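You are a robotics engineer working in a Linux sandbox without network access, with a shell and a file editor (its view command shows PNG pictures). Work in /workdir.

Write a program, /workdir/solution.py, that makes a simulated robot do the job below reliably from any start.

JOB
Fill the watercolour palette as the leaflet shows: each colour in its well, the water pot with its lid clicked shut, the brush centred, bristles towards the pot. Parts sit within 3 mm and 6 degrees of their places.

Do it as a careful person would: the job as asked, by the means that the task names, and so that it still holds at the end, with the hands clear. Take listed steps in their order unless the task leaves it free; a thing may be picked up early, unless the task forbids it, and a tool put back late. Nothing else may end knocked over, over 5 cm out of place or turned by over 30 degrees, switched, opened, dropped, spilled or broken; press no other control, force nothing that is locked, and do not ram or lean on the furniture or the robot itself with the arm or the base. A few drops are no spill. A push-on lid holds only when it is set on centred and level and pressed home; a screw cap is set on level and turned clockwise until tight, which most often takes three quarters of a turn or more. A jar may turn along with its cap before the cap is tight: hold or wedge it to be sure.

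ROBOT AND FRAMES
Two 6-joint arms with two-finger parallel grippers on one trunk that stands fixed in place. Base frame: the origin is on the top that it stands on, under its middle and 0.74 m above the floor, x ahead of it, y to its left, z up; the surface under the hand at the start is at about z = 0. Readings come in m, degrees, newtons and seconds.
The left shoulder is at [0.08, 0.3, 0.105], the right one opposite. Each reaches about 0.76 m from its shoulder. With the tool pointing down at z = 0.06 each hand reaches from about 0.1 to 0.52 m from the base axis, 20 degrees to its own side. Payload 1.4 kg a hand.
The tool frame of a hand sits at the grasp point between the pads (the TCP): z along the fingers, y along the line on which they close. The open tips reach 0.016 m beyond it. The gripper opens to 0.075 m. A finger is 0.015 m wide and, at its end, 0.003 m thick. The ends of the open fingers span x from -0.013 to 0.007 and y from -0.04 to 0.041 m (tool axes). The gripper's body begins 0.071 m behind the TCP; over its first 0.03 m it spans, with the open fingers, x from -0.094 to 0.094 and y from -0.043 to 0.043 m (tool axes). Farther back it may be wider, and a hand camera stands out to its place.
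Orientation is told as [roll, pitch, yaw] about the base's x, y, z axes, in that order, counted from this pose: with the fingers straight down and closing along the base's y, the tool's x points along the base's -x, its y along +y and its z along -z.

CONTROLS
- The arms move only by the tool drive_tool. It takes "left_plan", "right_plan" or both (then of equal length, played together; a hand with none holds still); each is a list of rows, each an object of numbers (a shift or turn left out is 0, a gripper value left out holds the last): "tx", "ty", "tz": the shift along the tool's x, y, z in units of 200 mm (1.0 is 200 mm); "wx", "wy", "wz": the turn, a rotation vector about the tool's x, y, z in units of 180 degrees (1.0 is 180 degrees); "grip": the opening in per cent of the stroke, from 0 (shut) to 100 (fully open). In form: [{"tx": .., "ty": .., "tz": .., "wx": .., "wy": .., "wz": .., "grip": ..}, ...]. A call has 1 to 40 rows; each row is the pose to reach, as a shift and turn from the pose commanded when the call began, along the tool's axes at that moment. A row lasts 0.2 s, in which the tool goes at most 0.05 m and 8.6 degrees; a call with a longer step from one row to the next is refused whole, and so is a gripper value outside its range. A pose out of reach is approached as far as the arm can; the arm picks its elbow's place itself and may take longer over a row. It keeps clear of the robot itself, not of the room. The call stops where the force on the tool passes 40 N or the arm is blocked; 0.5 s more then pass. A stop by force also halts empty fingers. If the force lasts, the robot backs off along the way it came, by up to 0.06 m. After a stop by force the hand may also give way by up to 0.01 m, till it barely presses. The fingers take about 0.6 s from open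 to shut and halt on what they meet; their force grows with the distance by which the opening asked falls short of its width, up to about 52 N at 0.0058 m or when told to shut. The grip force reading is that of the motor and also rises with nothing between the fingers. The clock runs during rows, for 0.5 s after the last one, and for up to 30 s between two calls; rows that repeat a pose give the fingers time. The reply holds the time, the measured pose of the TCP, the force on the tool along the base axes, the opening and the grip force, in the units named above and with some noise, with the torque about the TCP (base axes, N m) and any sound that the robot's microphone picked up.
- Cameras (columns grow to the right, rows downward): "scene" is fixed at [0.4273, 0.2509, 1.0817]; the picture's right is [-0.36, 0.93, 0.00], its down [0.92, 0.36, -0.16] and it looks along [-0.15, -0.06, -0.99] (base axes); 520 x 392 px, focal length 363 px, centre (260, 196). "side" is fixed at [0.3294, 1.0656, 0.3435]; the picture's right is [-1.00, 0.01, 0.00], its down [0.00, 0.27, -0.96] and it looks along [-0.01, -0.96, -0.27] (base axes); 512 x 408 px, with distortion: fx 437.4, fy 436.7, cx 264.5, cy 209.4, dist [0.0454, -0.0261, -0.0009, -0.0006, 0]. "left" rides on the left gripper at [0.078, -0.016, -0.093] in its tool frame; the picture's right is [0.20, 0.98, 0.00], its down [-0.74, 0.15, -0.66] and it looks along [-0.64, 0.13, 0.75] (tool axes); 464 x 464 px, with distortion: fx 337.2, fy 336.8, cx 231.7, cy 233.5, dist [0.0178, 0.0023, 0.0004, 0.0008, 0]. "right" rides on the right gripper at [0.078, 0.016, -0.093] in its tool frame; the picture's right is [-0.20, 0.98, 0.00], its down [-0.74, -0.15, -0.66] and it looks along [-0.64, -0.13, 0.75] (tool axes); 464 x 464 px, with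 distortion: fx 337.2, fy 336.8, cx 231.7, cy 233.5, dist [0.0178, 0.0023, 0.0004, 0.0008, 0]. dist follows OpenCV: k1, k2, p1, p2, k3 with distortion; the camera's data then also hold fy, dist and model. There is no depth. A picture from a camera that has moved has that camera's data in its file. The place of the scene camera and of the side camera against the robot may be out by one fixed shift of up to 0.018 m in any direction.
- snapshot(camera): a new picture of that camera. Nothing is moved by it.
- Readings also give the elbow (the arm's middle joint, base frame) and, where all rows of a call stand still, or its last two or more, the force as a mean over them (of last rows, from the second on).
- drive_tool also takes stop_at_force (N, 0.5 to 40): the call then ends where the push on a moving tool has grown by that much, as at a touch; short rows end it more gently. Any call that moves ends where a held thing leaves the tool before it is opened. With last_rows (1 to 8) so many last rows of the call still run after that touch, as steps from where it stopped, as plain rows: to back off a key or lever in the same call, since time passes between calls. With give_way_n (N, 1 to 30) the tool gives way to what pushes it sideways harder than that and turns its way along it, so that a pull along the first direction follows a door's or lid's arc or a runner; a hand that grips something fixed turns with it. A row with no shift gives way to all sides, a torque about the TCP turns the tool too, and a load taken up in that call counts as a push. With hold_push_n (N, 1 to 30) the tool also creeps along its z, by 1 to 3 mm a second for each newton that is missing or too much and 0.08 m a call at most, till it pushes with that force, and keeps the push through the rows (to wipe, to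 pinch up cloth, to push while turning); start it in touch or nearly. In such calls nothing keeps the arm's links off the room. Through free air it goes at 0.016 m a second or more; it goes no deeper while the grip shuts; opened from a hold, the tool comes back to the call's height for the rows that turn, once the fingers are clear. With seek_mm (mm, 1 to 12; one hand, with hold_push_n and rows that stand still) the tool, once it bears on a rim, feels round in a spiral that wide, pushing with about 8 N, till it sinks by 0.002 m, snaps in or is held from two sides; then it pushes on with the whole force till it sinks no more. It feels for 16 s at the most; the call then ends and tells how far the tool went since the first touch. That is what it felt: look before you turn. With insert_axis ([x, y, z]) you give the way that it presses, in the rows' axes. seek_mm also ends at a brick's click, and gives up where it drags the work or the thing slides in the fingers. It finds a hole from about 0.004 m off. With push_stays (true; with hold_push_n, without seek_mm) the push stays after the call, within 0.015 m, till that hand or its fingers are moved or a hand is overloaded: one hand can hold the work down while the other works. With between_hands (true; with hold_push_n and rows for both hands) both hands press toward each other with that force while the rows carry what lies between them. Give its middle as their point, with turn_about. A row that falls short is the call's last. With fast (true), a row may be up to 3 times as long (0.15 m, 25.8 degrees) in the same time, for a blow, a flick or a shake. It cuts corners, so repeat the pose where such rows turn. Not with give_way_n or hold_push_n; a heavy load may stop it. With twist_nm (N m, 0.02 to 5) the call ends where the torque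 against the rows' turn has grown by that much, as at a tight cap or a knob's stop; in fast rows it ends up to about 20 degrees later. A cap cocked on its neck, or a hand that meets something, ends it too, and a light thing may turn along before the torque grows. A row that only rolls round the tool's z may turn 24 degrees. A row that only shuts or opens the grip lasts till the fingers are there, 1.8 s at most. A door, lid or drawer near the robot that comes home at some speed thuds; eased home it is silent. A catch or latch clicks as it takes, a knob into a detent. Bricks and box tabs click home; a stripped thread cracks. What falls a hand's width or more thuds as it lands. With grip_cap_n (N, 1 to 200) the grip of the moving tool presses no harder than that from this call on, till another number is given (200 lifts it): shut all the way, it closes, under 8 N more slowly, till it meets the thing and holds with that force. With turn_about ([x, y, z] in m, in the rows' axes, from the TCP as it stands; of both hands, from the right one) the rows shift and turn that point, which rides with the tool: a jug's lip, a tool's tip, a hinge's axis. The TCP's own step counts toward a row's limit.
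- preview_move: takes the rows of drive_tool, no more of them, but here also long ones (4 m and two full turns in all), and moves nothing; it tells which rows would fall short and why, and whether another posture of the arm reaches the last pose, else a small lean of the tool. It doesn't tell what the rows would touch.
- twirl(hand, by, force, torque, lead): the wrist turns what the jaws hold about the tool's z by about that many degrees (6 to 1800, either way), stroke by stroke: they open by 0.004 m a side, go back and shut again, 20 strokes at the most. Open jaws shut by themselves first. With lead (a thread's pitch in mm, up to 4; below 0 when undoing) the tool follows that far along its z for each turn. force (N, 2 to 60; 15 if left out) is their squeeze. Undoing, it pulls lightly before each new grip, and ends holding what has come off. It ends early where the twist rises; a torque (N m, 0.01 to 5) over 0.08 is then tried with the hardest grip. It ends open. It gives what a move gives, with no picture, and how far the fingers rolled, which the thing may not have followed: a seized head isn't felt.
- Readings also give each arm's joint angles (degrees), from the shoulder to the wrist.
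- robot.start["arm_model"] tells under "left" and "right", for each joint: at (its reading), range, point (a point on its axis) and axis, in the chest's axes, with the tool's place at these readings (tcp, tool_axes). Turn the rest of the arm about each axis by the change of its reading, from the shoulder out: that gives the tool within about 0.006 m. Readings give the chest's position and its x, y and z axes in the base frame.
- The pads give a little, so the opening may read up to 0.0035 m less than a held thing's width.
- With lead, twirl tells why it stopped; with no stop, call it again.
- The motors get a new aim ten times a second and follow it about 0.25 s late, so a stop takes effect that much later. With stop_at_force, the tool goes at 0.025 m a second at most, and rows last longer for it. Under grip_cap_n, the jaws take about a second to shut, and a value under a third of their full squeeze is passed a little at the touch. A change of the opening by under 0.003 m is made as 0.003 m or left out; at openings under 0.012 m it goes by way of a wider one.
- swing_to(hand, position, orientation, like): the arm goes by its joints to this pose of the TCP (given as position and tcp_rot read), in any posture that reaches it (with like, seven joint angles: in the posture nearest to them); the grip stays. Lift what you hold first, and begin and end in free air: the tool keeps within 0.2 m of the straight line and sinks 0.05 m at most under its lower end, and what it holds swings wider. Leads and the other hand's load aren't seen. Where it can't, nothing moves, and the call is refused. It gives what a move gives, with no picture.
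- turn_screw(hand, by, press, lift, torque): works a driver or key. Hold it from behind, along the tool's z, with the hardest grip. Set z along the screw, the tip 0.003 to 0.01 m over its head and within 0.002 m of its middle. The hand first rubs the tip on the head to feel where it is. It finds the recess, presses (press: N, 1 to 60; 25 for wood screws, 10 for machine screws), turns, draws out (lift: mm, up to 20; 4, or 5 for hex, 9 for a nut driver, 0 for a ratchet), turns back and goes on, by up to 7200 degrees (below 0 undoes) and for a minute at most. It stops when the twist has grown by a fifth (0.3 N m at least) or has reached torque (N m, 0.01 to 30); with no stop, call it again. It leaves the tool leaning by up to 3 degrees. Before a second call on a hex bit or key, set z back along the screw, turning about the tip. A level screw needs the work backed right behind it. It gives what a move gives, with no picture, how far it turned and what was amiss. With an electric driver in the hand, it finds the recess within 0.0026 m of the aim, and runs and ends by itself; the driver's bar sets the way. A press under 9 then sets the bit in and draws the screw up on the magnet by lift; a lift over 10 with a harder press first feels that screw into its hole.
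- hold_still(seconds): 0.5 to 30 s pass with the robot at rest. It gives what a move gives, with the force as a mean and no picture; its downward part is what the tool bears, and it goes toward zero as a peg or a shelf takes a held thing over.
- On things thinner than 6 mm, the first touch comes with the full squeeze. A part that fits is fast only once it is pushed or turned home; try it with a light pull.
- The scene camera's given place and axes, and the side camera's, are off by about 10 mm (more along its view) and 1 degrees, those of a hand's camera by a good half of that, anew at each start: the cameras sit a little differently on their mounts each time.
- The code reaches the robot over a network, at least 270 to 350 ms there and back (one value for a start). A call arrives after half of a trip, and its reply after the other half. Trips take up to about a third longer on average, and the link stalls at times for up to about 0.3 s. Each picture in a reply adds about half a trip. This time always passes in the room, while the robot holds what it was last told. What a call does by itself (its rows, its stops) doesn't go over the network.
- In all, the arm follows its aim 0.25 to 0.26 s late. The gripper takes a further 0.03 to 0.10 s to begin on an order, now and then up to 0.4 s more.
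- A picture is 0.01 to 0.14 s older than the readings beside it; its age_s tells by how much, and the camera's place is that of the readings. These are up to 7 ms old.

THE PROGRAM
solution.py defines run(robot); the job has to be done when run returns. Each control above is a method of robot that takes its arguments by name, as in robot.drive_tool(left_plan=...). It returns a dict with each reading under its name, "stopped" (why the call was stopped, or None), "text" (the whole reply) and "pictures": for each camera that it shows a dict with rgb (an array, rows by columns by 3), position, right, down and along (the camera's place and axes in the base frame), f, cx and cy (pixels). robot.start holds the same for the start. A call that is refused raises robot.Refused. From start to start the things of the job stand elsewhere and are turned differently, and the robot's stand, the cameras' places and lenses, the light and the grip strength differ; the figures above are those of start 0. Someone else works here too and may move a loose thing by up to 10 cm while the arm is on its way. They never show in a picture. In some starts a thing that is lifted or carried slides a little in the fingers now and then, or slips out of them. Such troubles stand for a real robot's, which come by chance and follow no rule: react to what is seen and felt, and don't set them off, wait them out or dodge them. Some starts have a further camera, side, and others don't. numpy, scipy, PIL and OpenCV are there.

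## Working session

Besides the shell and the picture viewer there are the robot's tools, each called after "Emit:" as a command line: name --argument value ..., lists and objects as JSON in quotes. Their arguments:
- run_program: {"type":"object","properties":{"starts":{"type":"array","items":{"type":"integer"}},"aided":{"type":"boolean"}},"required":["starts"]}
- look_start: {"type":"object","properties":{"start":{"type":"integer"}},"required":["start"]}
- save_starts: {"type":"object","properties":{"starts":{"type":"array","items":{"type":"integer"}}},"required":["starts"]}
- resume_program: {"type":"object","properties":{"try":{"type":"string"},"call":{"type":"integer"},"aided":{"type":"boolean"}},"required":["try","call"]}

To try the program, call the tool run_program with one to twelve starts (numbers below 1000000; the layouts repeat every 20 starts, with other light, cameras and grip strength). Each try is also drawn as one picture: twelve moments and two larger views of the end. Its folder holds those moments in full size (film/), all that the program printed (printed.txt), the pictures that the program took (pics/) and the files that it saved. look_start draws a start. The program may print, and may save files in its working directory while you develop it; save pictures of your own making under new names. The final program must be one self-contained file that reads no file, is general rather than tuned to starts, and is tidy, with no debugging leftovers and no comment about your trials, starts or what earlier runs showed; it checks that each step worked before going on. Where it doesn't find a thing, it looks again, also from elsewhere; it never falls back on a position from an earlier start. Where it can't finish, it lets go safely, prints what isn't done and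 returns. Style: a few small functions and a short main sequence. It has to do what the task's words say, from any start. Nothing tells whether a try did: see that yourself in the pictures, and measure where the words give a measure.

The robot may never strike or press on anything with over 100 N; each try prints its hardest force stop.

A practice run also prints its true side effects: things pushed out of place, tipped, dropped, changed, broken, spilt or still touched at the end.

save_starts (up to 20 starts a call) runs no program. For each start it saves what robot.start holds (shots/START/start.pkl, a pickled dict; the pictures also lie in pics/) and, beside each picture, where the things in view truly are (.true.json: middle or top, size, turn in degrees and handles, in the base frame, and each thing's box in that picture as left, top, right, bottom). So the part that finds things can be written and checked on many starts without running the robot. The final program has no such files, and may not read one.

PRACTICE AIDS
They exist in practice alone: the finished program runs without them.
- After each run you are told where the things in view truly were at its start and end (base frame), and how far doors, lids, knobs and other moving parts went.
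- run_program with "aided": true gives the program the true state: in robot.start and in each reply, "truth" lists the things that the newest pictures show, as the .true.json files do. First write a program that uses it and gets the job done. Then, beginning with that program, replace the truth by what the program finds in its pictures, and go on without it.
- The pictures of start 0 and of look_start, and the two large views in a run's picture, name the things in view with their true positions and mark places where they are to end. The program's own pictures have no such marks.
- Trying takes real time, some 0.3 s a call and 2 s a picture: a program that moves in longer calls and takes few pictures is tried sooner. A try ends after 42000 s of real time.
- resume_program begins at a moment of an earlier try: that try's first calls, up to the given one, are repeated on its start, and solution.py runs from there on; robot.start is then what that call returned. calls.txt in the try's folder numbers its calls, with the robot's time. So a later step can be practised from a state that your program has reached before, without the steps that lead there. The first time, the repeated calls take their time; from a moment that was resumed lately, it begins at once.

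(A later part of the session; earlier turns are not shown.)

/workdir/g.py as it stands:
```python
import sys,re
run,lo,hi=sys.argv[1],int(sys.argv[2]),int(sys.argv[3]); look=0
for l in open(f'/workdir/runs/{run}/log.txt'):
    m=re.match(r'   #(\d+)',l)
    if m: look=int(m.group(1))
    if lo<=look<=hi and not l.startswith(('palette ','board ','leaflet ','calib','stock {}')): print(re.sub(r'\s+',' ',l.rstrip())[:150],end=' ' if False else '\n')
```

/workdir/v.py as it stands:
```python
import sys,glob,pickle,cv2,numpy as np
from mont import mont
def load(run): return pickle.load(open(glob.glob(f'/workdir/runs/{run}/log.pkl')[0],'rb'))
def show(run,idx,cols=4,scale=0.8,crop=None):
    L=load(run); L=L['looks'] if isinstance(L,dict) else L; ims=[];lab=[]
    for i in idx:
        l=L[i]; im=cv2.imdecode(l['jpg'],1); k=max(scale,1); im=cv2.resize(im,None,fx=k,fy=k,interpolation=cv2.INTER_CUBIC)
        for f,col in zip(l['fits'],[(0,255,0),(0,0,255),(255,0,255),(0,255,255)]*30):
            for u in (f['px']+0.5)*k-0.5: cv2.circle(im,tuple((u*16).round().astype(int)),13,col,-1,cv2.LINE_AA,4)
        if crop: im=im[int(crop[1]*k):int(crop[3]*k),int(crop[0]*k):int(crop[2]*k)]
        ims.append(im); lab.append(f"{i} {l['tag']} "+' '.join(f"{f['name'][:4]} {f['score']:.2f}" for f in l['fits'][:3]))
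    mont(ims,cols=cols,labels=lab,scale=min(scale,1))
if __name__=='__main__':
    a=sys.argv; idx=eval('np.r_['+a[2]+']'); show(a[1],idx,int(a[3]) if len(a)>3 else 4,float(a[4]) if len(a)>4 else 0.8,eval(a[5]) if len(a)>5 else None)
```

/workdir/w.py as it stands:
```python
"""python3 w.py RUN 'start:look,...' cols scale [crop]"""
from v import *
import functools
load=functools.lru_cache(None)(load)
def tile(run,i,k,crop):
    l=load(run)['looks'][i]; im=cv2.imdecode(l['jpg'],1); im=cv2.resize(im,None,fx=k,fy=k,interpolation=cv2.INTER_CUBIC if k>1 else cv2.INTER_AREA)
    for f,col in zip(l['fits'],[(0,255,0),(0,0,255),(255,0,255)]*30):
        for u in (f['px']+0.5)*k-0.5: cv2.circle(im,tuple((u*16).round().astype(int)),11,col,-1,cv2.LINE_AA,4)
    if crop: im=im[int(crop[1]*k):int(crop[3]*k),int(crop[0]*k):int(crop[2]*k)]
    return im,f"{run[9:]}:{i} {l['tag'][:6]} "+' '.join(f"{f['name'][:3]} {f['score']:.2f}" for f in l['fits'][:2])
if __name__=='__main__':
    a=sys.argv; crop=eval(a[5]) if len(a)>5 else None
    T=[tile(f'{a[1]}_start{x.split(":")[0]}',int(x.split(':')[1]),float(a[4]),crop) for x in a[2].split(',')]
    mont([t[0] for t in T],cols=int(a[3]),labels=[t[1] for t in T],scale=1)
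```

```bash
cd /workdir && python3 g.py 020_start62 126 141 | grep -vE "mismatch|check_palette" | cut -c1-120; echo ======; python3 g.py 020_start73 129 156 | grep -vE "mismatch|check_palette" | cut -c1-120; echo =====; python3 g.py 020_start71 165 180 | grep -vE "mismatch|check_palette" | cut -c1-120;  python3 w.py 020 '62:131,62:132,62:133,73:134,73:135,73:142,71:170,71:174' 4 0.75
```

```text
 #126 sees water pot 0.67 [-0.4 0.1 0.2 -0.9 0.2 -0. ]
 #127 check_held water pot 0.63 [-0.4 -0.3 0.4 -0.9 -0.4 0. ]
way in 0.1
 #128 check_held water pot 0.62 [-0.2 0.1 0.2 -0.4 0.3 0. ] in palette [ 2.6 0.8 29.8]
 #129 check_held water pot 0.65 [ 0. -0. -0.1 -0. 0.1 0. ] in palette [-0.4 0.1 16. ]
 #130 check_held water pot 0.63 [-0.1 0.1 0.2 0.1 -0.1 -0. ] in palette [ 0.1 -0.2 16.6]
 #131 check_held water pot 0.65 [ 0.1 -0. -0.1 0. -0. -0. ] in palette [-0.2 0.4 16.7]
 height 3.9
 #132 sees water pot 0.66 [-1.2 0.9 1.8 -3. -7.8 -0. ] in palette [-1.2 0.9 1.8]
home? water pot [-1.2 0.9 1.8 -3. -7.8 -0. ]
 #133 sees water pot 0.75 [-1. 1. 1.6 -2.6 -7.6 -0. ] in palette [-1. 1. 1.6]
home? water pot [-1. 1. 1.6 -2.6 -7.6 -0. ]
attempt: the water pot does not sit in its place
 #134 sees water pot 0.60 [-0.2 -0.7 1.2 -0.6 -0.6 -0. ] in palette [-1.4 0.4 2.8]
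take water pot 3.5 (11, 0, (0, 0), 0, 20)
 #135 sees water pot 0.78 [-0.4 -0.3 -1.1 0. 0.2 -0. ] in palette [-1.6 0. 1.7]
 #136 sees water pot 0.68 [ 0.2 0.1 -0.2 -0. 0.5 -0. ] in palette [-1.4 0.1 1.5]
 #137 sees water pot 0.62 [-0.4 0.3 -0.7 1. 0.3 0. ] in palette [-1.7 0.4 0.7]
 #138 sees water pot 0.62 [-0. 0.1 0.4 -0.4 0. 0. ] in palette [-1.8 0.6 1.1]
 #139 check_held water pot 0.66 [-0.1 0.2 -0.1 -0.3 0.2 -0. ] in palette [-3.3 1.3 19.4]
way in 3.1
 #140 check_held water pot 0.70 [ 0.2 0.1 0.3 -0.1 0.2 -0. ]
 #141 check_held water pot 0.68 [ 0.1 -0. 0.1 -0.1 0. 0. ] in palette [ 1. 0.3 16.9]
======
 #129 sees water pot 0.68 [-0.9 -0.1 -0. 1.7 -0.6 -0. ]
 #130 check_held water pot 0.73 [ 0.1 -0.3 0.3 1.1 -0.1 0. ]
way in 0.1
 #131 check_held water pot 0.69 [ 0.2 -0.2 0.3 0. 0. -0. ] in palette [ 1.8 -0.5 29.6]
 #132 check_held water pot 0.65 [ 0. 0. -0.1 0. -0.1 -0. ] in palette [-1.4 -0.4 15.8]
 #133 check_held water pot 0.66 [ 0. 0. 0. 0. -0. -0.] in palette [-1. -0.6 16.1]
 height 3.6
 #134 sees water pot 0.70 [-0.8 1.5 1.5 -4.5 -6.6 -0. ] in palette [-0.8 1.5 1.5]
home? water pot [-0.8 1.5 1.5 -4.5 -6.6 -0. ]
 #135 sees water pot 0.76 [-0.8 1.9 0.7 -4.5 -6.8 -0. ] in palette [-0.8 1.9 0.7]
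home? water pot [-0.8 1.9 0.7 -4.5 -6.8 -0. ]
attempt: the water pot does not sit in its place
 #136 sees water pot 0.73 [ 0.3 0.4 1.2 -0.5 0.9 0. ] in palette [-0.6 2.5 2. ]
take water pot 3.4 (10, 0, (0, 0), 0, 20)
 #137 sees water pot 0.74 [ 0.5 -1.8 -1. -0.2 -1.1 0. ] in palette [-0. 0.6 1.2]
 #138 sees water pot 0.71 [ 0.5 -0.4 -0.3 -0. 0.6 -0. ] in palette [0.5 0.1 0.9]
 #139 sees water pot 0.66 [-0.4 0.4 0.1 0.5 -0. -0. ] in palette [0.1 0.5 0.9]
 #140 check_held water pot 0.64 [-0.1 -0.1 0.1 0.3 -0.2 -0. ] in palette [-1.4 2.5 20.2]
way in 3.1
 #141 check_held water pot 0.60 [ 0.2 -0.1 0.6 -0.2 0.2 0. ]
 #142 check_held water pot 0.62 [-0.1 0.1 -0.3 0.2 -0.1 -0. ] in palette [-0.6 -0.6 16. ]
 height 3.3
 #143 sees water pot 0.71 [-0.8 1.8 1.1 -4. -7.2 0. ] in palette [-0.8 1.8 1.1]
home? water pot [-0.8 1.8 1.1 -4. -7.2 0. ]
 #144 sees water pot 0.75 [-0.6 1.8 1. -4.1 -7.5 0. ] in palette [-0.6 1.8 1. ]
home? water pot [-0.6 1.8 1. -4.1 -7.5 0. ]
attempt: the water pot does not sit in its place
 #145 sees water pot 0.73 [ 0.7 -0.8 -0.1 -0.4 0.3 -0. ] in palette [0. 0.9 1. ]
take water pot 6.8 (5, 0, (0, 0), 0, 20)
 #146 sees water pot 0.64 [ 1.1 -0.2 0.2 -1. -0.4 -0. ] in palette [1.1 0.7 1.4]
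 #147 sees water pot 0.60 [-0.4 0.8 -0.6 1.8 -0.7 0. ] in palette [0.8 1.5 0.6]
 #148 sees water pot 0.57 [ 0.2 0.5 0.4 0.4 -0.8 0. ] in palette [0.9 2. 1. ]
 #149 sees water pot 0.57 [ 1.1 -0.5 -0.2 0. 0.4 0. ] in palette [2. 1.4 1. ]
 #150 check_held water pot 0.10 [ 0.5 0.9 0.5 -0.7 -0.3 -0. ] in palette [ 0.3 4.6 23.3]
way in 6.1
 STOPPED drive_tool stopped in row 1 (left hand): the held thing left the tool; the commanded pose is now the measured o
attempt: stopped in row 1 (left hand): the held thing left the tool; the commanded pose is now the measured one
stock {'water pot': 5.4}
 #152 sees water pot 0.78 [-0.7 -0.3 0.5 0.4 -0.2 0. ] in palette [ 1.3 -0. 1.2]
take water pot 7.1 (6, 0, (0, 0), 0, 20)
 #153 sees water pot 0.76 [ 1.1 0.4 -0.2 -0.2 -0.1 0. ] in palette [0.2 0.4 1. ]
 #154 sees water pot 0.65 [-0.9 -0.3 -0.4 -0.2 -0.9 -0. ] in palette [1.1 0. 0.5]
 #155 sees water pot 0.68 [-0. 0.4 -0.1 -0.1 -0.8 0. ] in palette [ 0.8 -0.3 0.4]
 #156 sees water pot 0.66 [ 0.1 0. 0.2 -0.1 -0.8 -0. ] in palette [ 0.7 -0.2 0.7]
=====
 #165 sees brush 0.64 [ 2.2 0.1 0.3 -0. 1.4 -0.2]
 #166 check_held brush 0.69 [ 0.4 -0.2 0.1 -0. 1.1 0.3]
way in 6.1
 #167 check_held brush 0.62 [ 0.2 -0.1 -1.5 0. 0.4 0. ]
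 #168 check_held brush 0.61 [ 0.1 -0.1 -0.8 0. 0.5 -0.1] in palette [-0.4 -0.5 16.2]
 height 0.3
 #169 sees brush 0.68 [ 2.4 0.1 -2.1 0. -3.5 0.1] in palette [ 2.4 0.1 -2.1]
home? brush [ 2.4 0.1 -2.1 -0.3 -0.2 0.1]
 #170 sees brush 0.79 [10.8 1.3 -3.3 0. -3.1 -1. ] in palette [10.8 1.3 -3.3]
home? brush [10.8 1.3 -3.3 -0. -0.2 -1. ]
attempt: the brush does not sit in its place
 #171 sees brush 0.73 [-1.3 0.6 4.8 -0. -0.7 0.4] in palette [9.5 1.9 1.4]
take brush 12.4 (0, 0, (0, 0), 0, 20)
 #172 sees brush 0.77 [ 1.6 -0.2 -2.1 -0. -0.9 0.3] in palette [11.1 1.7 -0.7]
 #173 sees brush 0.68 [ 0.2 -0.5 -0.3 0. -1.2 0.2] in palette [11.3 1.3 -1. ]
 #174 sees brush 0.62 [ 0. 0.3 0.3 0. -0.9 0. ] in palette [11.3 1.6 -0.7]
 #175 sees brush 0.64 [-0.5 -0.2 0.1 0. -1.4 -0. ] in palette [10.9 1.4 -0.6]
attempt: the brush is not between the fingers
stock {'brush': 5.6}
 #178 sees brush 0.69 [-1.4 -0.9 1.5 -0. 2.6 0.9] in palette [10.1 -0.3 -0.8]
take brush 14.1 (1, 0, (0, 0), 0, 20)
 #179 sees brush 0.71 [-0.7 0.2 -2.4 0. 1.6 -0.1] in palette [ 9.5 -0.1 -3.2]
 #180 sees brush 0.58 [ 0.4 -0.3 -0.6 -0. 2.2 -0.2] in palette [ 9.8 -0.4 -3.7]
```

View /workdir/tmp/a.png

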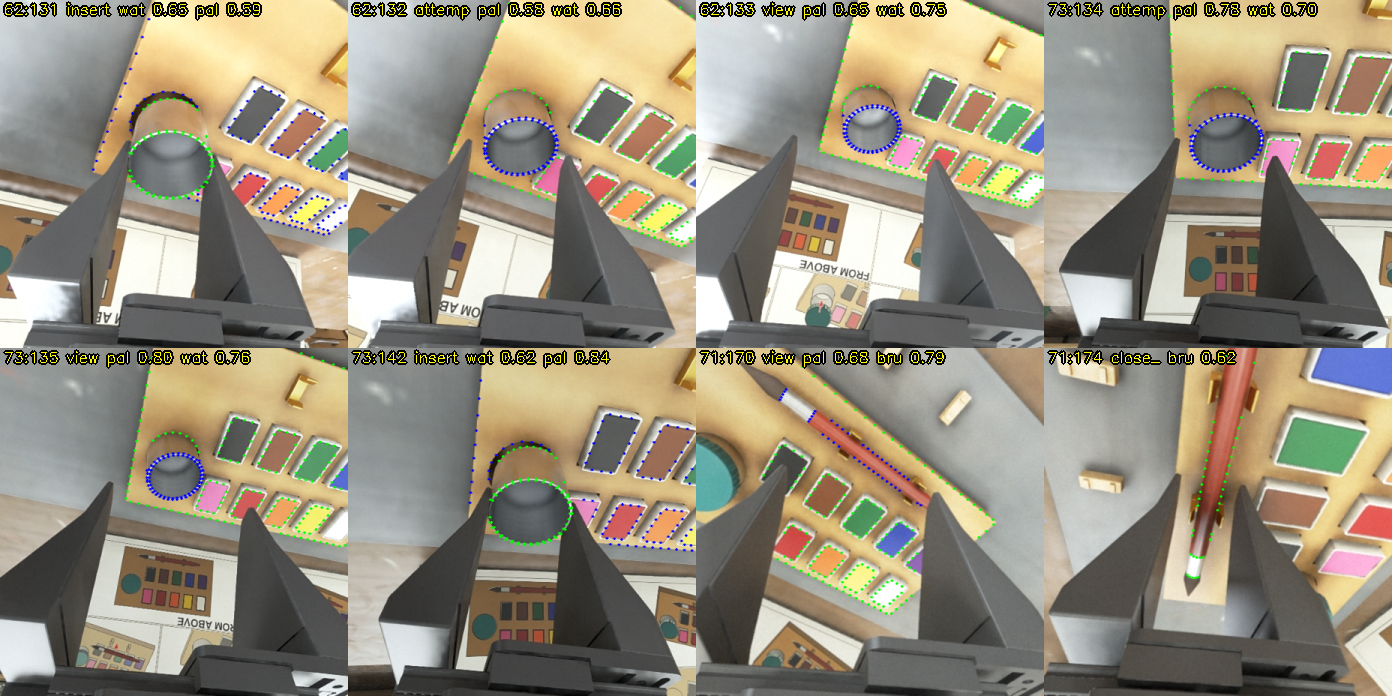

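```bash
cd /workdir && python3 g.py 020_start71 159 166 | grep -vE "mismatch|check_palette" | cut -c1-120; grep -h -B1 "height" runs/01[89]*/log.txt runs/020_start{60,62,63,65,71,73,77,79}/log.txt >/dev/null; for f in runs/019*/log.txt runs/020_start{60,62,63,65,71,73,77,79}/log.txt; do awk '/take water pot/{p=1} /== water pot/{p=0} p&&/height/{printf "%s ",$2} p&&/^attempt/{printf "X "}' $f; echo -n "| "; done; python3 w.py 020 '71:160,71:161,71:162,71:165,71:166,71:168,71:169,71:171' 4 0.75
```

```text
 #159 sees lid 0.65 [-0.3 0.9 0.1 -1.7 0.6 -0. ] in palette [-0.3 0.9 0.1]
home? lid [-0.3 0.9 0.1 -0.4 0.1 -0. ]
 #160 sees lid 0.61 [ 1. -0.4 -0.5 -1.8 0.8 -0. ] in palette [ 0.7 0.5 -0.4]
press 8 [1.0, -1.9, 8.0]
press 13 [0.1, 0.5, 10.1]
press 18 [0.6, -2.1, 17.0]
 SOUND snap 1009.3
press 23 [-0.1, -0.3, 19.2] snap
== lid True t 1015.9 cpu 126
 #161 sees brush 0.71 [ 6.3 0.3 -1.6 0. 0.1 -0.2]
take brush 6.5 (1, 0, (0, 0), 0, 20)
 #162 sees brush 0.68 [ 1.7 -0.1 -0.3 -0. -9.5 0.8]
 #163 sees brush 0.61 [ 3.2 -0.4 -0.1 0. 0.6 -0. ]
 #164 sees brush 0.63 [ 2.3 0.3 -0. 0. 2. -0.1]
 #165 sees brush 0.64 [ 2.2 0.1 0.3 -0. 1.4 -0.2]
 #166 check_held brush 0.69 [ 0.4 -0.2 0.1 -0. 1.1 0.3]
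way in 6.1
-1.3 | 7.6 X 3.7 X -1.8 | -1.3 | 2.0 X 3.3 X 3.5 X -0.3 | -1.2 | -0.9 | 2.6 | 1.6 X -1.8 | 3.8 X -2.1 | 2.6 X 1.1 X -0.6 | 2.1 | -1.4 | 4.0 | 3.9 X -1.3 | -2.3 | -1.2 | 4.4 | 3.6 X 3.3 X X -1.4 | -0.7 | -1.6 | 
```

View /workdir/tmp/a.png

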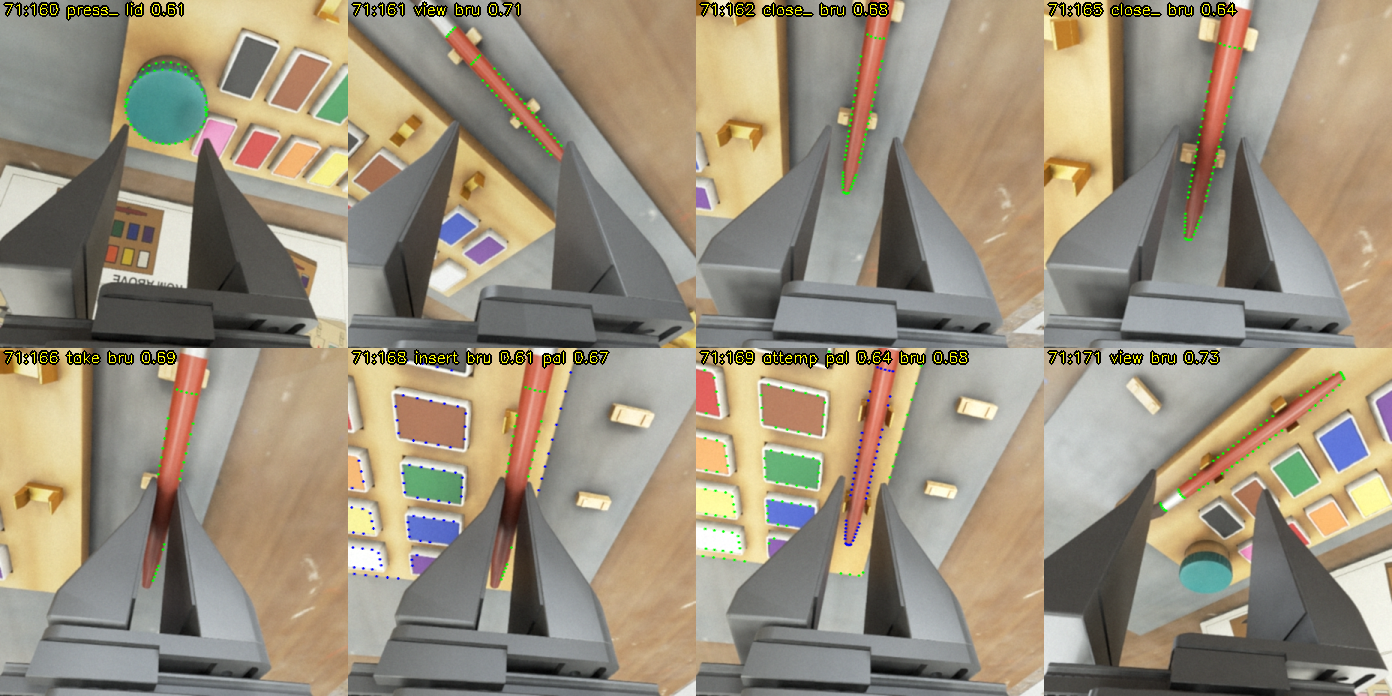

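```bash
cd /workdir; wc -l src/*; cat build.sh; cat src/a_geometry.py src/b_shapes.py
```

```text
  126 src/a_geometry.py
   91 src/b_shapes.py
  128 src/c_vision.py
  197 src/d_arm.py
  226 src/e_world.py
   93 src/f_clear.py
   33 src/g_calibrate.py
  123 src/h_bench.py
  198 src/i_survey.py
  136 src/j_plan.py
  231 src/k_handle.py
 1582 total
#!/bin/bash
cd /workdir
if [ $# -gt 0 ]; then cat src/[a-y]_*.py "$@" > solution.py; else cat src/[a-y]_*.py | grep -v '# dev$' > solution.py; fi
python3 -c "import ast;ast.parse(open('/workdir/solution.py').read())"
"""Fill the watercolour palette: ten pans, the water pot, its lid and the brush.

The fixed camera finds the large things and tells where parts may lie. The left hand's camera tells
the parts apart and guides every grasp and every insertion, by fitting their outlines to its pictures.
The right arm only moves out of the way. Sizes are in metres and radians unless they say otherwise.
"""
import functools
import heapq
import itertools

import cv2
import numpy as np
from numpy.lib.stride_tricks import sliding_window_view
from numpy.linalg import inv, norm
from scipy.optimize import least_squares, linear_sum_assignment
from scipy.spatial import ConvexHull
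from scipy.spatial.transform import Rotation

MM, DEG = 0.001, np.pi / 180
X, Y, Z = AXES = np.eye(3)
DOWN = np.diag([-1.0, 1.0, -1.0])


class Trouble(Exception):
    """A step did not work out."""


# ---------------------------------------------------------------- geometry

def turn(vector):
    return cv2.Rodrigues(np.array(vector, float))[0]


def turn_vector(R):
    return Rotation.from_matrix(R).as_rotvec()


def pose(R=np.eye(3), p=(0, 0, 0)):
    T = np.eye(4)
    T[:3, :3], T[:3, 3] = R, p
    return T


def shift(p):
    return pose(p=p)


def nudge(step):
    """The pose of a shift and a rotation vector."""
    return pose(turn(step[3:]), step[:3])


def about(point, vector):
    """The motion that turns about a point."""
    R = turn(vector)
    return pose(R, point - R @ point)


def between(A, B):
    """Shift and rotation vector from pose A to pose B, in A's axes."""
    D = inv(A) @ B
    return np.r_[D[:3, 3], turn_vector(D[:3, :3])]


def apart(A, B):
    """The angle between the attitudes of two poses."""
    return np.arccos(np.clip((np.sum(A[:3, :3] * B[:3, :3]) - 1) / 2, -1, 1))


def apply(T, points):
    return points @ T[:3, :3].T + T[:3, 3]


def unit(v):
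    return v / (norm(v, axis=-1, keepdims=True) + 1e-12)


def angle(a, b, axis):
    """The angle from a to b about the axis."""
    return np.arctan2(np.cross(a, b) @ axis, a @ b - (a @ axis) * (b @ axis))


def heading(v):
    return np.arctan2(v[1], v[0])


def level(p, yaw):
    return pose(turn(yaw * Z), p)


def grid(*axes):
    return np.array(list(itertools.product(*axes)), float)


def box(size, centre=(0, 0, 0)):
    return (grid(*[(-0.5, 0.5)] * 3) * size + centre) * MM


def ring(count):
    a = np.arange(count) * 2 * np.pi / count
    return np.c_[np.cos(a), np.sin(a), 0 * a]


def drum(radius, low, high):
    return np.vstack([ring(16) * radius + z * Z for z in (low, high)]) * MM


class Solid:
    """The convex hull of some points."""

    def __init__(self, points):
        self.planes = np.unique(ConvexHull(points).equations.round(6), axis=0)
        self.centre = points.mean(0)
        self.radius = norm(points - self.centre, axis=1).max()

    def distance(self, points):
        return (points @ self.planes[:, :3].T + self.planes[:, 3]).max(-1)

    def hides(self, points, eye, margin):
        """Which of the points lie behind the solid, grown by the margin."""
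        rays = points - eye
        rate = rays @ self.planes[:, :3].T
        reach = (margin - self.planes[:, :3] @ eye - self.planes[:, 3]) / np.where(rate == 0, 1e-12, rate)
        enter = np.where(rate < 0, reach, 0).max(1)
        leave = np.where(rate >= 0, reach, np.inf).min(1)
        return enter < np.minimum(leave, 1 - 4 * MM / norm(rays, axis=1))


# ---------------------------------------------------------------- shapes (sizes in mm)
# An outline has a row for each sample of an edge: its place, its direction, the way across
# it, and 1 where the picture gets lighter that way or 0 where it may change either way.

def edge(a, b, across, count, lighter=1, trim=0.12):
    a, b = np.array(a) * MM, np.array(b) * MM
    along = np.linspace(trim, 1 - trim, count)[:, None]
    return np.c_[a + along * (b - a), np.tile(np.r_[unit(b - a), across, lighter], (count, 1))]


def frame(centre, width, length, counts, way=1, lighter=1, trim=0.12):
    """A level rectangle, crossed outwards (way 1) or inwards (-1)."""
    c, u, v = np.array(centre), X * width / 2, Y * length / 2
    return np.vstack([part for s in (-1, 1) for part in (
        edge(c + s * v - u, c + s * v + u, s * way * Y, counts[0], lighter, trim),
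        edge(c + s * u - v, c + s * u + v, s * way * X, counts[1], lighter, trim))])


def circle(centre, radius, count, way=1, lighter=1):
    out = ring(count)
    return np.c_[(centre + radius * out) * MM, np.cross(Z, out), way * out, np.full(count, lighter)]


def limb(a, b, radii, eye, count, lighter=1):
    """The two sides of a cone from a to b as seen from the eye, crossed inwards."""
    a, b = np.array(a, float), np.array(b, float)
    side = unit(np.cross(b - a, eye / MM - a))
    return [edge(a + s * radii[0] * side, b + s * radii[1] * side, -s * side, count, lighter) for s in (-1, 1)]


def band(x, radius, eye, across, lighter):
    """The visible part of a ring round the x axis."""
    facing = unit(eye * [0, 1, 1])
    out = np.array([turn(a * X) @ facing for a in np.linspace(-0.8, 0.8, 5)])
    return np.c_[(x * X + radius * out) * MM, np.cross(X, out), np.tile(np.r_[across, lighter], (5, 1))]


# The paints in the order of their wells, which lie in two rows in the palette's frame.
PAINTS = dict(white=(235, 235, 235), yellow=(235, 228, 126), orange=(239, 182, 122), red=(220, 83, 80),
              pink=(230, 154, 200), purple=(152, 102, 193), blue=(79, 102, 210), green=(95, 169, 117),
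              brown=(172, 116, 79), black=(79, 78, 76))
BOARD_TOP, PALETTE_TOP, POT_TOP = 9 * MM, 29 * MM, 53 * MM
WELLS = [np.array([-96.5 + 36 * column, y, 0]) for y in (45, -11) for column in range(5)]
POT_WELL = np.array([92.2, 20, 0])
PAN_SIZE = np.array([24, 36, 14])


def tub_outline(eye):
    """The edges of a pan that stand against the background."""
    eye, half, parts = eye / MM, PAN_SIZE / 2 - [0.1, 0.1, 0.3], []
    for i, j, k in ((0, 1, 2), (0, 2, 1), (1, 2, 0)):
        for si, sj in itertools.product((-1, 1), repeat=2):
            if (si * eye[i] > half[i]) != (sj * eye[j] > half[j]):
                corner, along = half * (si * AXES[i] + sj * AXES[j]), half * AXES[k]
                side = unit(np.cross(along, eye - corner))
                parts.append(edge(corner - along, corner + along, -side * np.sign(side @ corner), (7, 10, 4)[k]))
    return np.vstack(parts)


def drum_outline(eye, radius, half, lighter):
    """The end that faces the eye, the visible arc of the other end, and the sides."""
    up = 1 if eye[2] > 0 else -1
    far = circle(-up * half * Z, radius, 36, -1, 0)
    far = far[np.sum((eye - far[:, :3]) * far[:, 6:9], 1) < -0.2 * norm(eye)]
    return [circle(up * half * Z, radius, 36, -1, lighter), far] + limb(-half * Z, half * Z, (radius,) * 2, eye, 3, 0)


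def finger_outline(opening):
    parts = []
    for side in (-1, 1):
        inner, outer, heel, root, knee, hip = (FINGER + Y * opening / MM / 2) * [1, side, 1]
        parts += [edge(heel, root, -side * Y, 14), edge(inner, heel, -side * Y, 4, trim=0.2),
                  edge(outer, knee, side * Y, 8), edge(knee, hip, side * Y, 8), edge(inner, outer, Z, 2, trim=0.4)]
    return np.vstack(parts)


# A shut finger in the tool's frame: the corners that its camera sees, and two convex pieces that hold it.
FINGER = np.array([[5.6, 0.9, 16.7], [7.1, 3.2, 15.7], [-7, 0.3, 14.2],
                   [-52.2, 3.1, -36.5], [6.9, 8.3, -11.8], [7, 21.6, -43.7]])
FINGER_PIECES = (
    [(x, y, z) for z, xs, ys in ((16, (7, -6), (0, 3)), (-12, (7, -31), (0, 8.5))) for x in xs for y in ys],
    [(x, y, z) for z, xs, ys in ((-12, (7, -31), (0, 8.5)), (-68, (9, -88), (0, 32))) for x in xs for y in ys])


def hand_hulls(opening):
    """Corners of the fingers and of the gripper's rail, in the tool's frame."""
    finger = [np.array(piece) * MM + Y * opening / 2 for piece in FINGER_PIECES]
    rail = box((108, 100 + opening / MM / 2, 26), (-42, 0, -78))
    return [piece * [1, side, 1] for piece in finger for side in (-1, 1)] + [rail]
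```

```bash
cd /workdir; cat src/c_vision.py src/d_arm.py
```

```text
# ---------------------------------------------------------------- fitting outlines to pictures

TONES = dict(grey=lambda rgb: rgb.mean(-1), white=lambda rgb: rgb.min(-1), red=lambda rgb: rgb[..., 0] - rgb[..., 1])


class Picture:
    """A picture, the pose of its camera and the solids that block its view."""

    def __init__(self, data):
        self.rgb = cv2.GaussianBlur(data['rgb'].astype(np.float32), (0, 0), 0.7)
        self.focal = np.array([data['f'], data.get('fy', data['f'])])
        self.centre = np.array([data['cx'], data['cy']])
        self.distortion = data.get('dist', np.zeros(5))
        axes = Rotation.from_matrix(np.array([data['right'], data['down'], data['along']]).T)
        self.pose = pose(axes.as_matrix(), data['position'])
        self.hand, self.blockers = [], []

    @property
    def eye(self):
        return self.pose[:3, 3]

    def pixels(self, points):
        local = (points - self.eye) @ self.pose[:3, :3]
        x, y = np.moveaxis(local[..., :2] / np.maximum(local[..., 2:], 0.01), -1, 0)
        k1, k2, p1, p2, k3 = self.distortion
        r = np.minimum(x * x + y * y, 2)
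        gain = 1 + r * (k1 + r * (k2 + r * k3))
        return self.centre + self.focal * np.stack([x * gain + 2 * p1 * x * y + p2 * (r + 2 * x * x),
                                                    y * gain + 2 * p2 * x * y + p1 * (r + 2 * y * y)], -1)

    def sample(self, pixels):
        flat = pixels.reshape(len(pixels), -1, 2).astype(np.float32)
        values = cv2.remap(self.rgb, flat, None, cv2.INTER_CUBIC, borderMode=cv2.BORDER_REPLICATE)
        return values.reshape(pixels.shape[:-1] + (3,))

    def colour(self, points):
        return np.median(self.sample(self.pixels(points)), 0)

    def shows(self, points):
        pixels = self.pixels(points)
        seen = ((pixels > 3) & (pixels < np.array(self.rgb.shape[1::-1]) - 4)).all(1)
        for solid in self.hand + self.blockers:
            seen &= ~solid.hides(points, self.eye, MM)
        return seen

    def trace(self, outline, T):
        """An outline's rows at a pose, their pixels, and the normals to the edges there."""
        rows = outline(apply(inv(T), self.eye))
        steps = 1e-4 * np.array([0 * rows[:, :3], rows[:, 3:6], rows[:, 6:9]])
        at, ahead, aside = self.pixels(apply(T, rows[:, :3] + steps))
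        normals = unit(ahead - at)[:, ::-1] * [1, -1]
        return rows, at, normals * np.where(np.sum(normals * (aside - at), 1) < 0, -1, 1)[:, None]

    def edges_near(self, at, normals, lighter, tone, reach):
        """How far along each normal the best edge lies, and its contrast."""
        steps = np.arange(-reach - 1, reach + 1.1, 0.5)
        spread = np.linspace(-1.5, 1.5, 4)[:, None, None] * normals[:, ::-1] * [1, -1]
        lines = at[:, None, None] + steps[:, None, None] * normals[:, None, None] + spread.swapaxes(0, 1)[:, None]
        profile = self.sample(lines).mean(2)
        toned = TONES[tone](profile)
        slope = np.where(lighter[:, None] > 0, toned[:, 2:] - toned[:, :-2],
                         norm(profile[:, 2:] - profile[:, :-2], axis=2) / 1.7)
        before, here, after, steps = slope[:, :-2], slope[:, 1:-1], slope[:, 2:], steps[2:-2]
        peaks = np.where((here >= before) & (here >= after), np.maximum(here, 0), 0)
        best = np.arange(len(at)), np.argmax(np.sqrt(peaks) * np.exp(-(steps / reach) ** 2), 1)
        fine = 0.25 * (before - after)[best] / np.minimum((before - 2 * here + after)[best], -1e-6)
        return steps[best[1]] + np.clip(fine, -0.5, 0.5), peaks[best]

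    def fit(self, thing, prior, spread, axes=AXES, reaches=(6, 4, 3, 2, 2)):
        """The pose near the prior that lays a thing's outline on the picture's edges, and how well it does.

        The spread tells how far the prior may be out along and about the axes, in mm and degrees.
        """
        scaled = np.kron(np.eye(2), prior[:3, :3].T @ axes) / (np.array(spread) * np.repeat([MM, DEG], 3))
        T, stiffness = prior, scaled @ scaled.T + np.diag(np.r_[0, 0, 0, 1e8 * thing.spindle])
        for reach in reaches:
            rows, at, normals = self.trace(thing.outline, T)
            seen = self.shows(apply(T, rows[:, :3]))
            if seen.sum() < 12:
                return T, 0.0
            rows, at, normals = rows[seen], at[seen], normals[seen]
            offsets, contrast = self.edges_near(at, normals, rows[:, 9], thing.tone, reach)
            trust = contrast / (contrast + 3) * (contrast > 1.5)
            moves = np.array([np.tile(a, (len(rows), 1)) for a in AXES] + [np.cross(a, rows[:, :3]) for a in AXES])
            slopes = np.sum((self.pixels(apply(T, rows[:, :3] + 1e-5 * moves)) - at) * normals, 2).T / 1e-5
            step, off_prior = np.zeros(6), between(prior, T)
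            for _ in range(4):
                weighted = slopes.T * trust / (1 + ((slopes @ step - offsets) / (0.25 * reach)) ** 2) / 0.6 ** 2
                step = np.linalg.solve(weighted @ slopes + stiffness, weighted @ offsets - stiffness @ off_prior)
            T = T @ nudge(step)
        return T, np.mean(trust * np.exp(-((slopes @ step - offsets) / 0.8) ** 2))

    @functools.lru_cache(maxsize=4)
    def edge_maps(self, tone):
        """At half the size: how clearly the picture changes, and how clearly it gets lighter, in each of 16 ways."""
        small = cv2.resize(cv2.GaussianBlur(self.rgb, (0, 0), 1.1), None, fx=0.5, fy=0.5)
        ways = ring(16)[:, :2].astype(np.float32)
        slope = np.stack(np.gradient(TONES[tone](small))[::-1], -1)
        rising = np.maximum(slope @ ways.T / (norm(slope, axis=-1, keepdims=True) + 2), 0) ** 4
        slope = np.stack(np.gradient(small, axis=(1, 0)), -1)
        either = (norm(slope @ ways.T, axis=2) / (norm(slope, axis=(2, 3))[..., None] + 4)) ** 4
        return np.moveaxis(np.dstack([either, rising]), -1, 0).copy()

    def slide(self, thing, guesses, radius):
        """Slide each guessed pose of a thing over the picture by up to a radius; gives (score, pose), best first."""
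        span = int(radius * self.focal[0] / norm(guesses[0][:3, 3] - self.eye) / 2) + 1
        maps = np.pad(self.edge_maps(thing.tone), ((0, 0), (span, span), (span, span)))
        windows, found = sliding_window_view(maps, (2 * span + 1,) * 2, (1, 2)), []
        for T in guesses:
            rows, at, normals = self.trace(thing.outline, T)
            seen = self.shows(apply(T, rows[:, :3]))
            if seen.sum() < 12:
                continue
            column, line = ((at[seen] + 0.5) / 2).astype(int).T
            way = np.round(heading(normals[seen].T) * 8 / np.pi).astype(int) % 16 + 16 * rows[seen, 9].astype(int)
            scores = windows[way, line, column].sum(0) / (seen.sum() + 8)
            dv, du = np.array(np.unravel_index(scores.argmax(), scores.shape)) - span
            depth = (T[:3, 3] - self.eye) @ self.pose[:3, 2]
            found.append((scores.max(), shift(self.pose[:3, :2] @ ([du, dv] / self.focal) * 2 * depth) @ T))
        return sorted(found, key=lambda item: -item[0])

    def search(self, thing, guesses, radius, spread, axes=AXES, tries=4):
        """The best fit from guesses that may be out by the radius, and its score."""
        best = self.slide(thing, guesses, radius)[:tries]
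        fits = [self.fit(thing, T, spread, axes, (5, 4, 3, 2, 2)) for _, T in best]
        return max(fits, key=lambda fit: fit[1], default=(guesses[0], 0.0))


# ---------------------------------------------------------------- the arm

JOINTS = [0, 1, 3, 4, 5, 6]  # which of the seven readings belong to real joints
FRICTION = np.array([0.2, 0.35, 0.35, 0.35, 0.3, 0.25]) * DEG  # how far each joint stays behind its aim
SHAKE = np.array([0.3, 0.55, -0.7, 0.6, 0.3, 0.35]) * DEG  # a wobble that frees the joints but hardly moves the tool
STIFFNESS = np.array([80, 80, 80, 22, 22, 22])  # N m per radian
HUB = np.radians([0, 100, 65, 90])  # the middle joints in a high posture to pass through
STROKE, ELBOW_BEND, ELBOW_FOLD = 75 * MM, 32 * DEG, 125 * DEG
CAMERA = np.array([78, -16, -93]) * MM


class Chain:
    """The kinematics of an arm: three parallel joints between a base joint and a two-joint wrist."""

    def __init__(self, model, chest):
        self.rest, self.limits = np.radians(model['at'])[JOINTS], np.radians(model['range'])[JOINTS]
        self.points, self.axes = np.array(model['point'])[JOINTS] + chest, unit(np.array(model['axis'])[JOINTS])
        tool_axes = Rotation.from_matrix(np.transpose(model['tool_axes']))
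        self.tool = pose(tool_axes.as_matrix(), np.add(model['tcp'], chest))
        self.wrist = self.points[5] + self.axes[5] * ((self.points[4] - self.points[5]) @ self.axes[5])

    def motions(self, q):
        """How each link has moved from the model's posture."""
        steps = [about(p, axis * a) for p, axis, a in zip(self.points, self.axes, q - self.rest)]
        return list(itertools.accumulate(steps, np.matmul))

    def forward(self, q):
        return self.motions(q)[-1] @ self.tool

    def inverse(self, T):
        """The joint angles for a pose, whatever their limits; None beyond the arm's length."""
        (base, shoulder, elbow, hand, _, _), (up, side, _, _, swivel, roll) = self.points, self.axes
        motion = T @ inv(self.tool)
        first = angle(self.wrist - base, apply(motion, self.wrist) - base, up)
        motion = about(base, -first * up) @ motion
        pointing = motion[:3, :3] @ roll
        pitch = angle(np.cross(side, roll), np.cross(side, pointing), side)
        fifth = angle(roll, turn(-pitch * side) @ pointing, swivel)
        sixth = angle(swivel, turn(-fifth * swivel) @ turn(-pitch * side) @ motion[:3, :3] @ swivel, roll)
        goal = apply(motion, self.wrist) + turn(pitch * side) @ (hand - self.wrist) - shoulder
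        upper, fore = elbow - shoulder, hand - elbow
        cosine = (goal @ goal - upper @ upper - fore @ fore) / (2 * norm(upper) * norm(fore))
        if abs(cosine) > 1:
            return None
        third = np.arccos(cosine) - angle(upper, fore, side)
        second = angle(upper + turn(third * side) @ fore, goal, side)
        middle = self.limits.mean(1)
        q = self.rest + [first, second, third, pitch - second - third, fifth, sixth]
        return (q - middle + np.pi) % (2 * np.pi) - np.pi + middle

    def load(self, q):
        """Roughly the torque of the arm's weight about each joint."""
        links = self.motions(q)
        masses = ((1, 1.3, self.points[1:3].mean(0)), (2, 1.0, self.points[2:4].mean(0)), (3, 0.5, self.points[4]),
                  (4, 0.4, self.points[4]), (5, 0.8, apply(self.tool, np.array([-44, 0, -110]) * MM)))
        moments = np.array([[*(mass * apply(links[link], place)), mass] for link, mass, place in masses])
        beyond = np.cumsum(np.vstack([np.zeros(4), moments])[::-1], 0)[::-1]
        arms = [b[:3] - b[3] * apply(link, p) for b, link, p in zip(beyond, links, self.points)]
        return np.sum(np.cross(arms, -9.8 * Z) * [link[:3, :3] @ a for link, a in zip(links, self.axes)], 1)


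class Arm:
    """The left arm. Poses are true ones: the joints' offsets and sag are allowed for."""

    def __init__(self, robot):
        self.robot, self.reply = robot, robot.start
        self.chain = Chain(robot.start['arm_model']['left'], robot.start['chest position'])
        self.told_mount = inv(self.chain.tool) @ Picture(robot.start['pictures']['left']).pose
        self.mount = pose(self.told_mount[:3, :3], CAMERA)
        self.offsets, self.sag = np.zeros(6), np.array([0, 0.0005, 0.0015, 0.012, 0.003, 0])
        self.angles, self.droop, self.heard = self.chain.rest, np.zeros(6), ''
        self.aim, self.adrift = self.chain.tool, True

    @property
    def opening(self):
        return self.reply['left_opening']

    @property
    def tool(self):
        return self.true_pose(self.angles)

    def true_pose(self, q):
        return self.chain.forward(q + self.offsets + self.sag * self.chain.load(q))

    def reaches(self, T, margin=3 * DEG):
        q = self.chain.inverse(T)
        low, high = self.chain.limits.T + self.offsets
        return q is not None and q[2] > ELBOW_BEND and all((low + margin < q) & (q < high - margin))

    def joints(self, T):
        q = self.chain.inverse(T)
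        if q is None:
            raise Trouble('a pose is out of reach')
        return q - self.offsets - self.sag * self.chain.load(q)

    def call(self, control, **arguments):
        try:
            return getattr(self.robot, control)(**arguments)
        except self.robot.Refused as refusal:
            raise Trouble(f'{control} was refused: {refusal}') from refusal

    def note(self, reply):
        self.reply, self.heard = reply, self.heard + str(reply.get('heard', ''))
        R = Rotation.from_euler('xyz', reply['left_tcp_rot'], degrees=True).as_matrix()
        self.read = pose(R @ DOWN, reply['left_position'])
        q = self.chain.inverse(self.read)
        self.angles = np.radians(reply['left_joint angles'])[JOINTS] if q is None else q

    def swing(self, T):
        """Go to a pose by the joints, which also tells anew what pose the robot was last commanded."""
        aim = self.chain.forward(self.joints(T))
        rot = Rotation.from_matrix(aim[:3, :3] @ DOWN).as_euler('xyz', degrees=True)
        self.note(self.call('swing_to', hand='left', position=aim[:3, 3].tolist(), orientation=rot.tolist(),
                            like=list(self.reply['left_joint angles'])))
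        self.aim, self.adrift = aim, False

    def rows(self, aims):
        steps = [between(self.aim, T) / np.repeat([0.2, np.pi], 3) for T in aims]
        return [dict(zip(('tx', 'ty', 'tz', 'wx', 'wy', 'wz'), step.tolist())) for step in steps]

    def allows(self, poses):
        """Whether the robot, which keeps clear of its own body, would let the tool get to the poses."""
        postures = [self.joints(T) for T in poses]
        hub = np.r_[postures[0][0], HUB, postures[0][5]]
        way = [*np.linspace(self.angles, hub, 7), *np.linspace(hub, postures[0], 7), *postures]
        return 'fall short' not in self.call('preview_move', left_plan=self.rows(map(self.chain.forward, way)))['text']

    def play(self, postures, opening=None, slack=20 * MM, **options):
        """Run through joint postures, one to a row, and end within the slack of the last one."""
        postures = np.clip(postures, *(self.chain.limits.T + [[DEG / 2], [-DEG / 2]]))
        for first in range(0, len(postures), 40):
            aims = [self.chain.forward(q) for q in postures[first:first + 40]]
            rows = self.rows(aims)
            if opening is not None:
                rows[0]['grip'] = float(np.clip(100 * opening / STROKE, 0, 100))
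            self.note(self.call('drive_tool', left_plan=rows, **options))
            self.aim = aims[-1]
            if self.reply['stopped'] or norm(between(self.aim, self.read)[:3]) > slack:
                self.aim, self.adrift = self.read, True
                raise Trouble(self.reply['stopped'] or 'the arm did not get where it was sent')

    def spaced(self, postures, step):
        """Postures from the commanded one through the given ones, at most a row's step apart."""
        out = [self.chain.inverse(self.aim)]
        for q in postures:
            start = out[-1]
            path = [self.chain.forward(start + f * (q - start)) for f in np.linspace(0, 1, 5)]
            gaps = np.array([between(A, B) for A, B in zip(path, path[1:])])
            count = int(4 * (norm(gaps.reshape(4, 2, 3), axis=2) / [step, 7 * DEG]).max()) + 1
            out += [start + (q - start) * (i + 1) / count for i in range(count)]
        return out[1:]

    def glide(self, poses, step):
        """Move through nearby poses in straight lines, leading each joint by its friction."""
        here, path = self.tool, []
        for T in poses:
            gap = between(here, T)
            count = int(max(norm(gap[:3]) / step, norm(gap[3:]) / (6 * step))) + 1
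            path += [self.joints(here @ nudge(gap * (i + 1) / count)) for i in range(count)]
            here = T
        postures, behind = [], self.angles
        for q in path:
            lead = np.clip(2 * (q - behind), -FRICTION, FRICTION)
            postures.append(q + lead + self.droop)
            behind = np.clip(behind, q - FRICTION / 2, q + FRICTION / 2)
        self.play(self.spaced(postures, 0.04))

    def settle(self, T):
        """Go to a nearby pose and shake the joints free of their friction there."""
        q = self.joints(T)
        way = self.spaced([q + self.droop], 6 * MM)
        shakes = [way[-1] + SHAKE * size for size in np.repeat([1.6, -1.4, 1.2, -1, 0.8, -0.6], 2)]
        self.play(way + shakes + way[-1:])
        self.droop = np.clip(self.droop + 0.3 * (q - self.angles), -FRICTION, FRICTION)

    def lean_on(self, T, point, force):
        """Aim the joints beyond a pose, just so that their springs push a point down with about that force."""
        q = self.joints(T)
        levers = [apply(self.chain.forward(q + 1e-4 * e) - self.chain.forward(q), point)[2] / 1e-4 for e in np.eye(6)]
        beyond = q - force * np.array(levers) / STIFFNESS
        self.play(self.spaced([beyond], 3 * MM) + [beyond] * 3, slack=np.inf)

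    def grip(self, opening, force=None):
        options = {} if force is None else dict(grip_cap_n=force)
        self.play([self.chain.inverse(self.aim)] * 2, opening, **options)

    def look(self):
        """A picture from the hand's camera, with the camera's true pose."""
        picture = Picture(self.robot.snapshot(camera='left')['pictures']['left'])
        q = self.chain.inverse(picture.pose @ inv(self.told_mount))
        self.angles = self.angles if q is None else q
        tool = self.tool
        picture.pose = tool @ self.mount
        picture.hand = [Solid(apply(tool, hull)) for hull in hand_hulls(self.opening)]
        return picture
```

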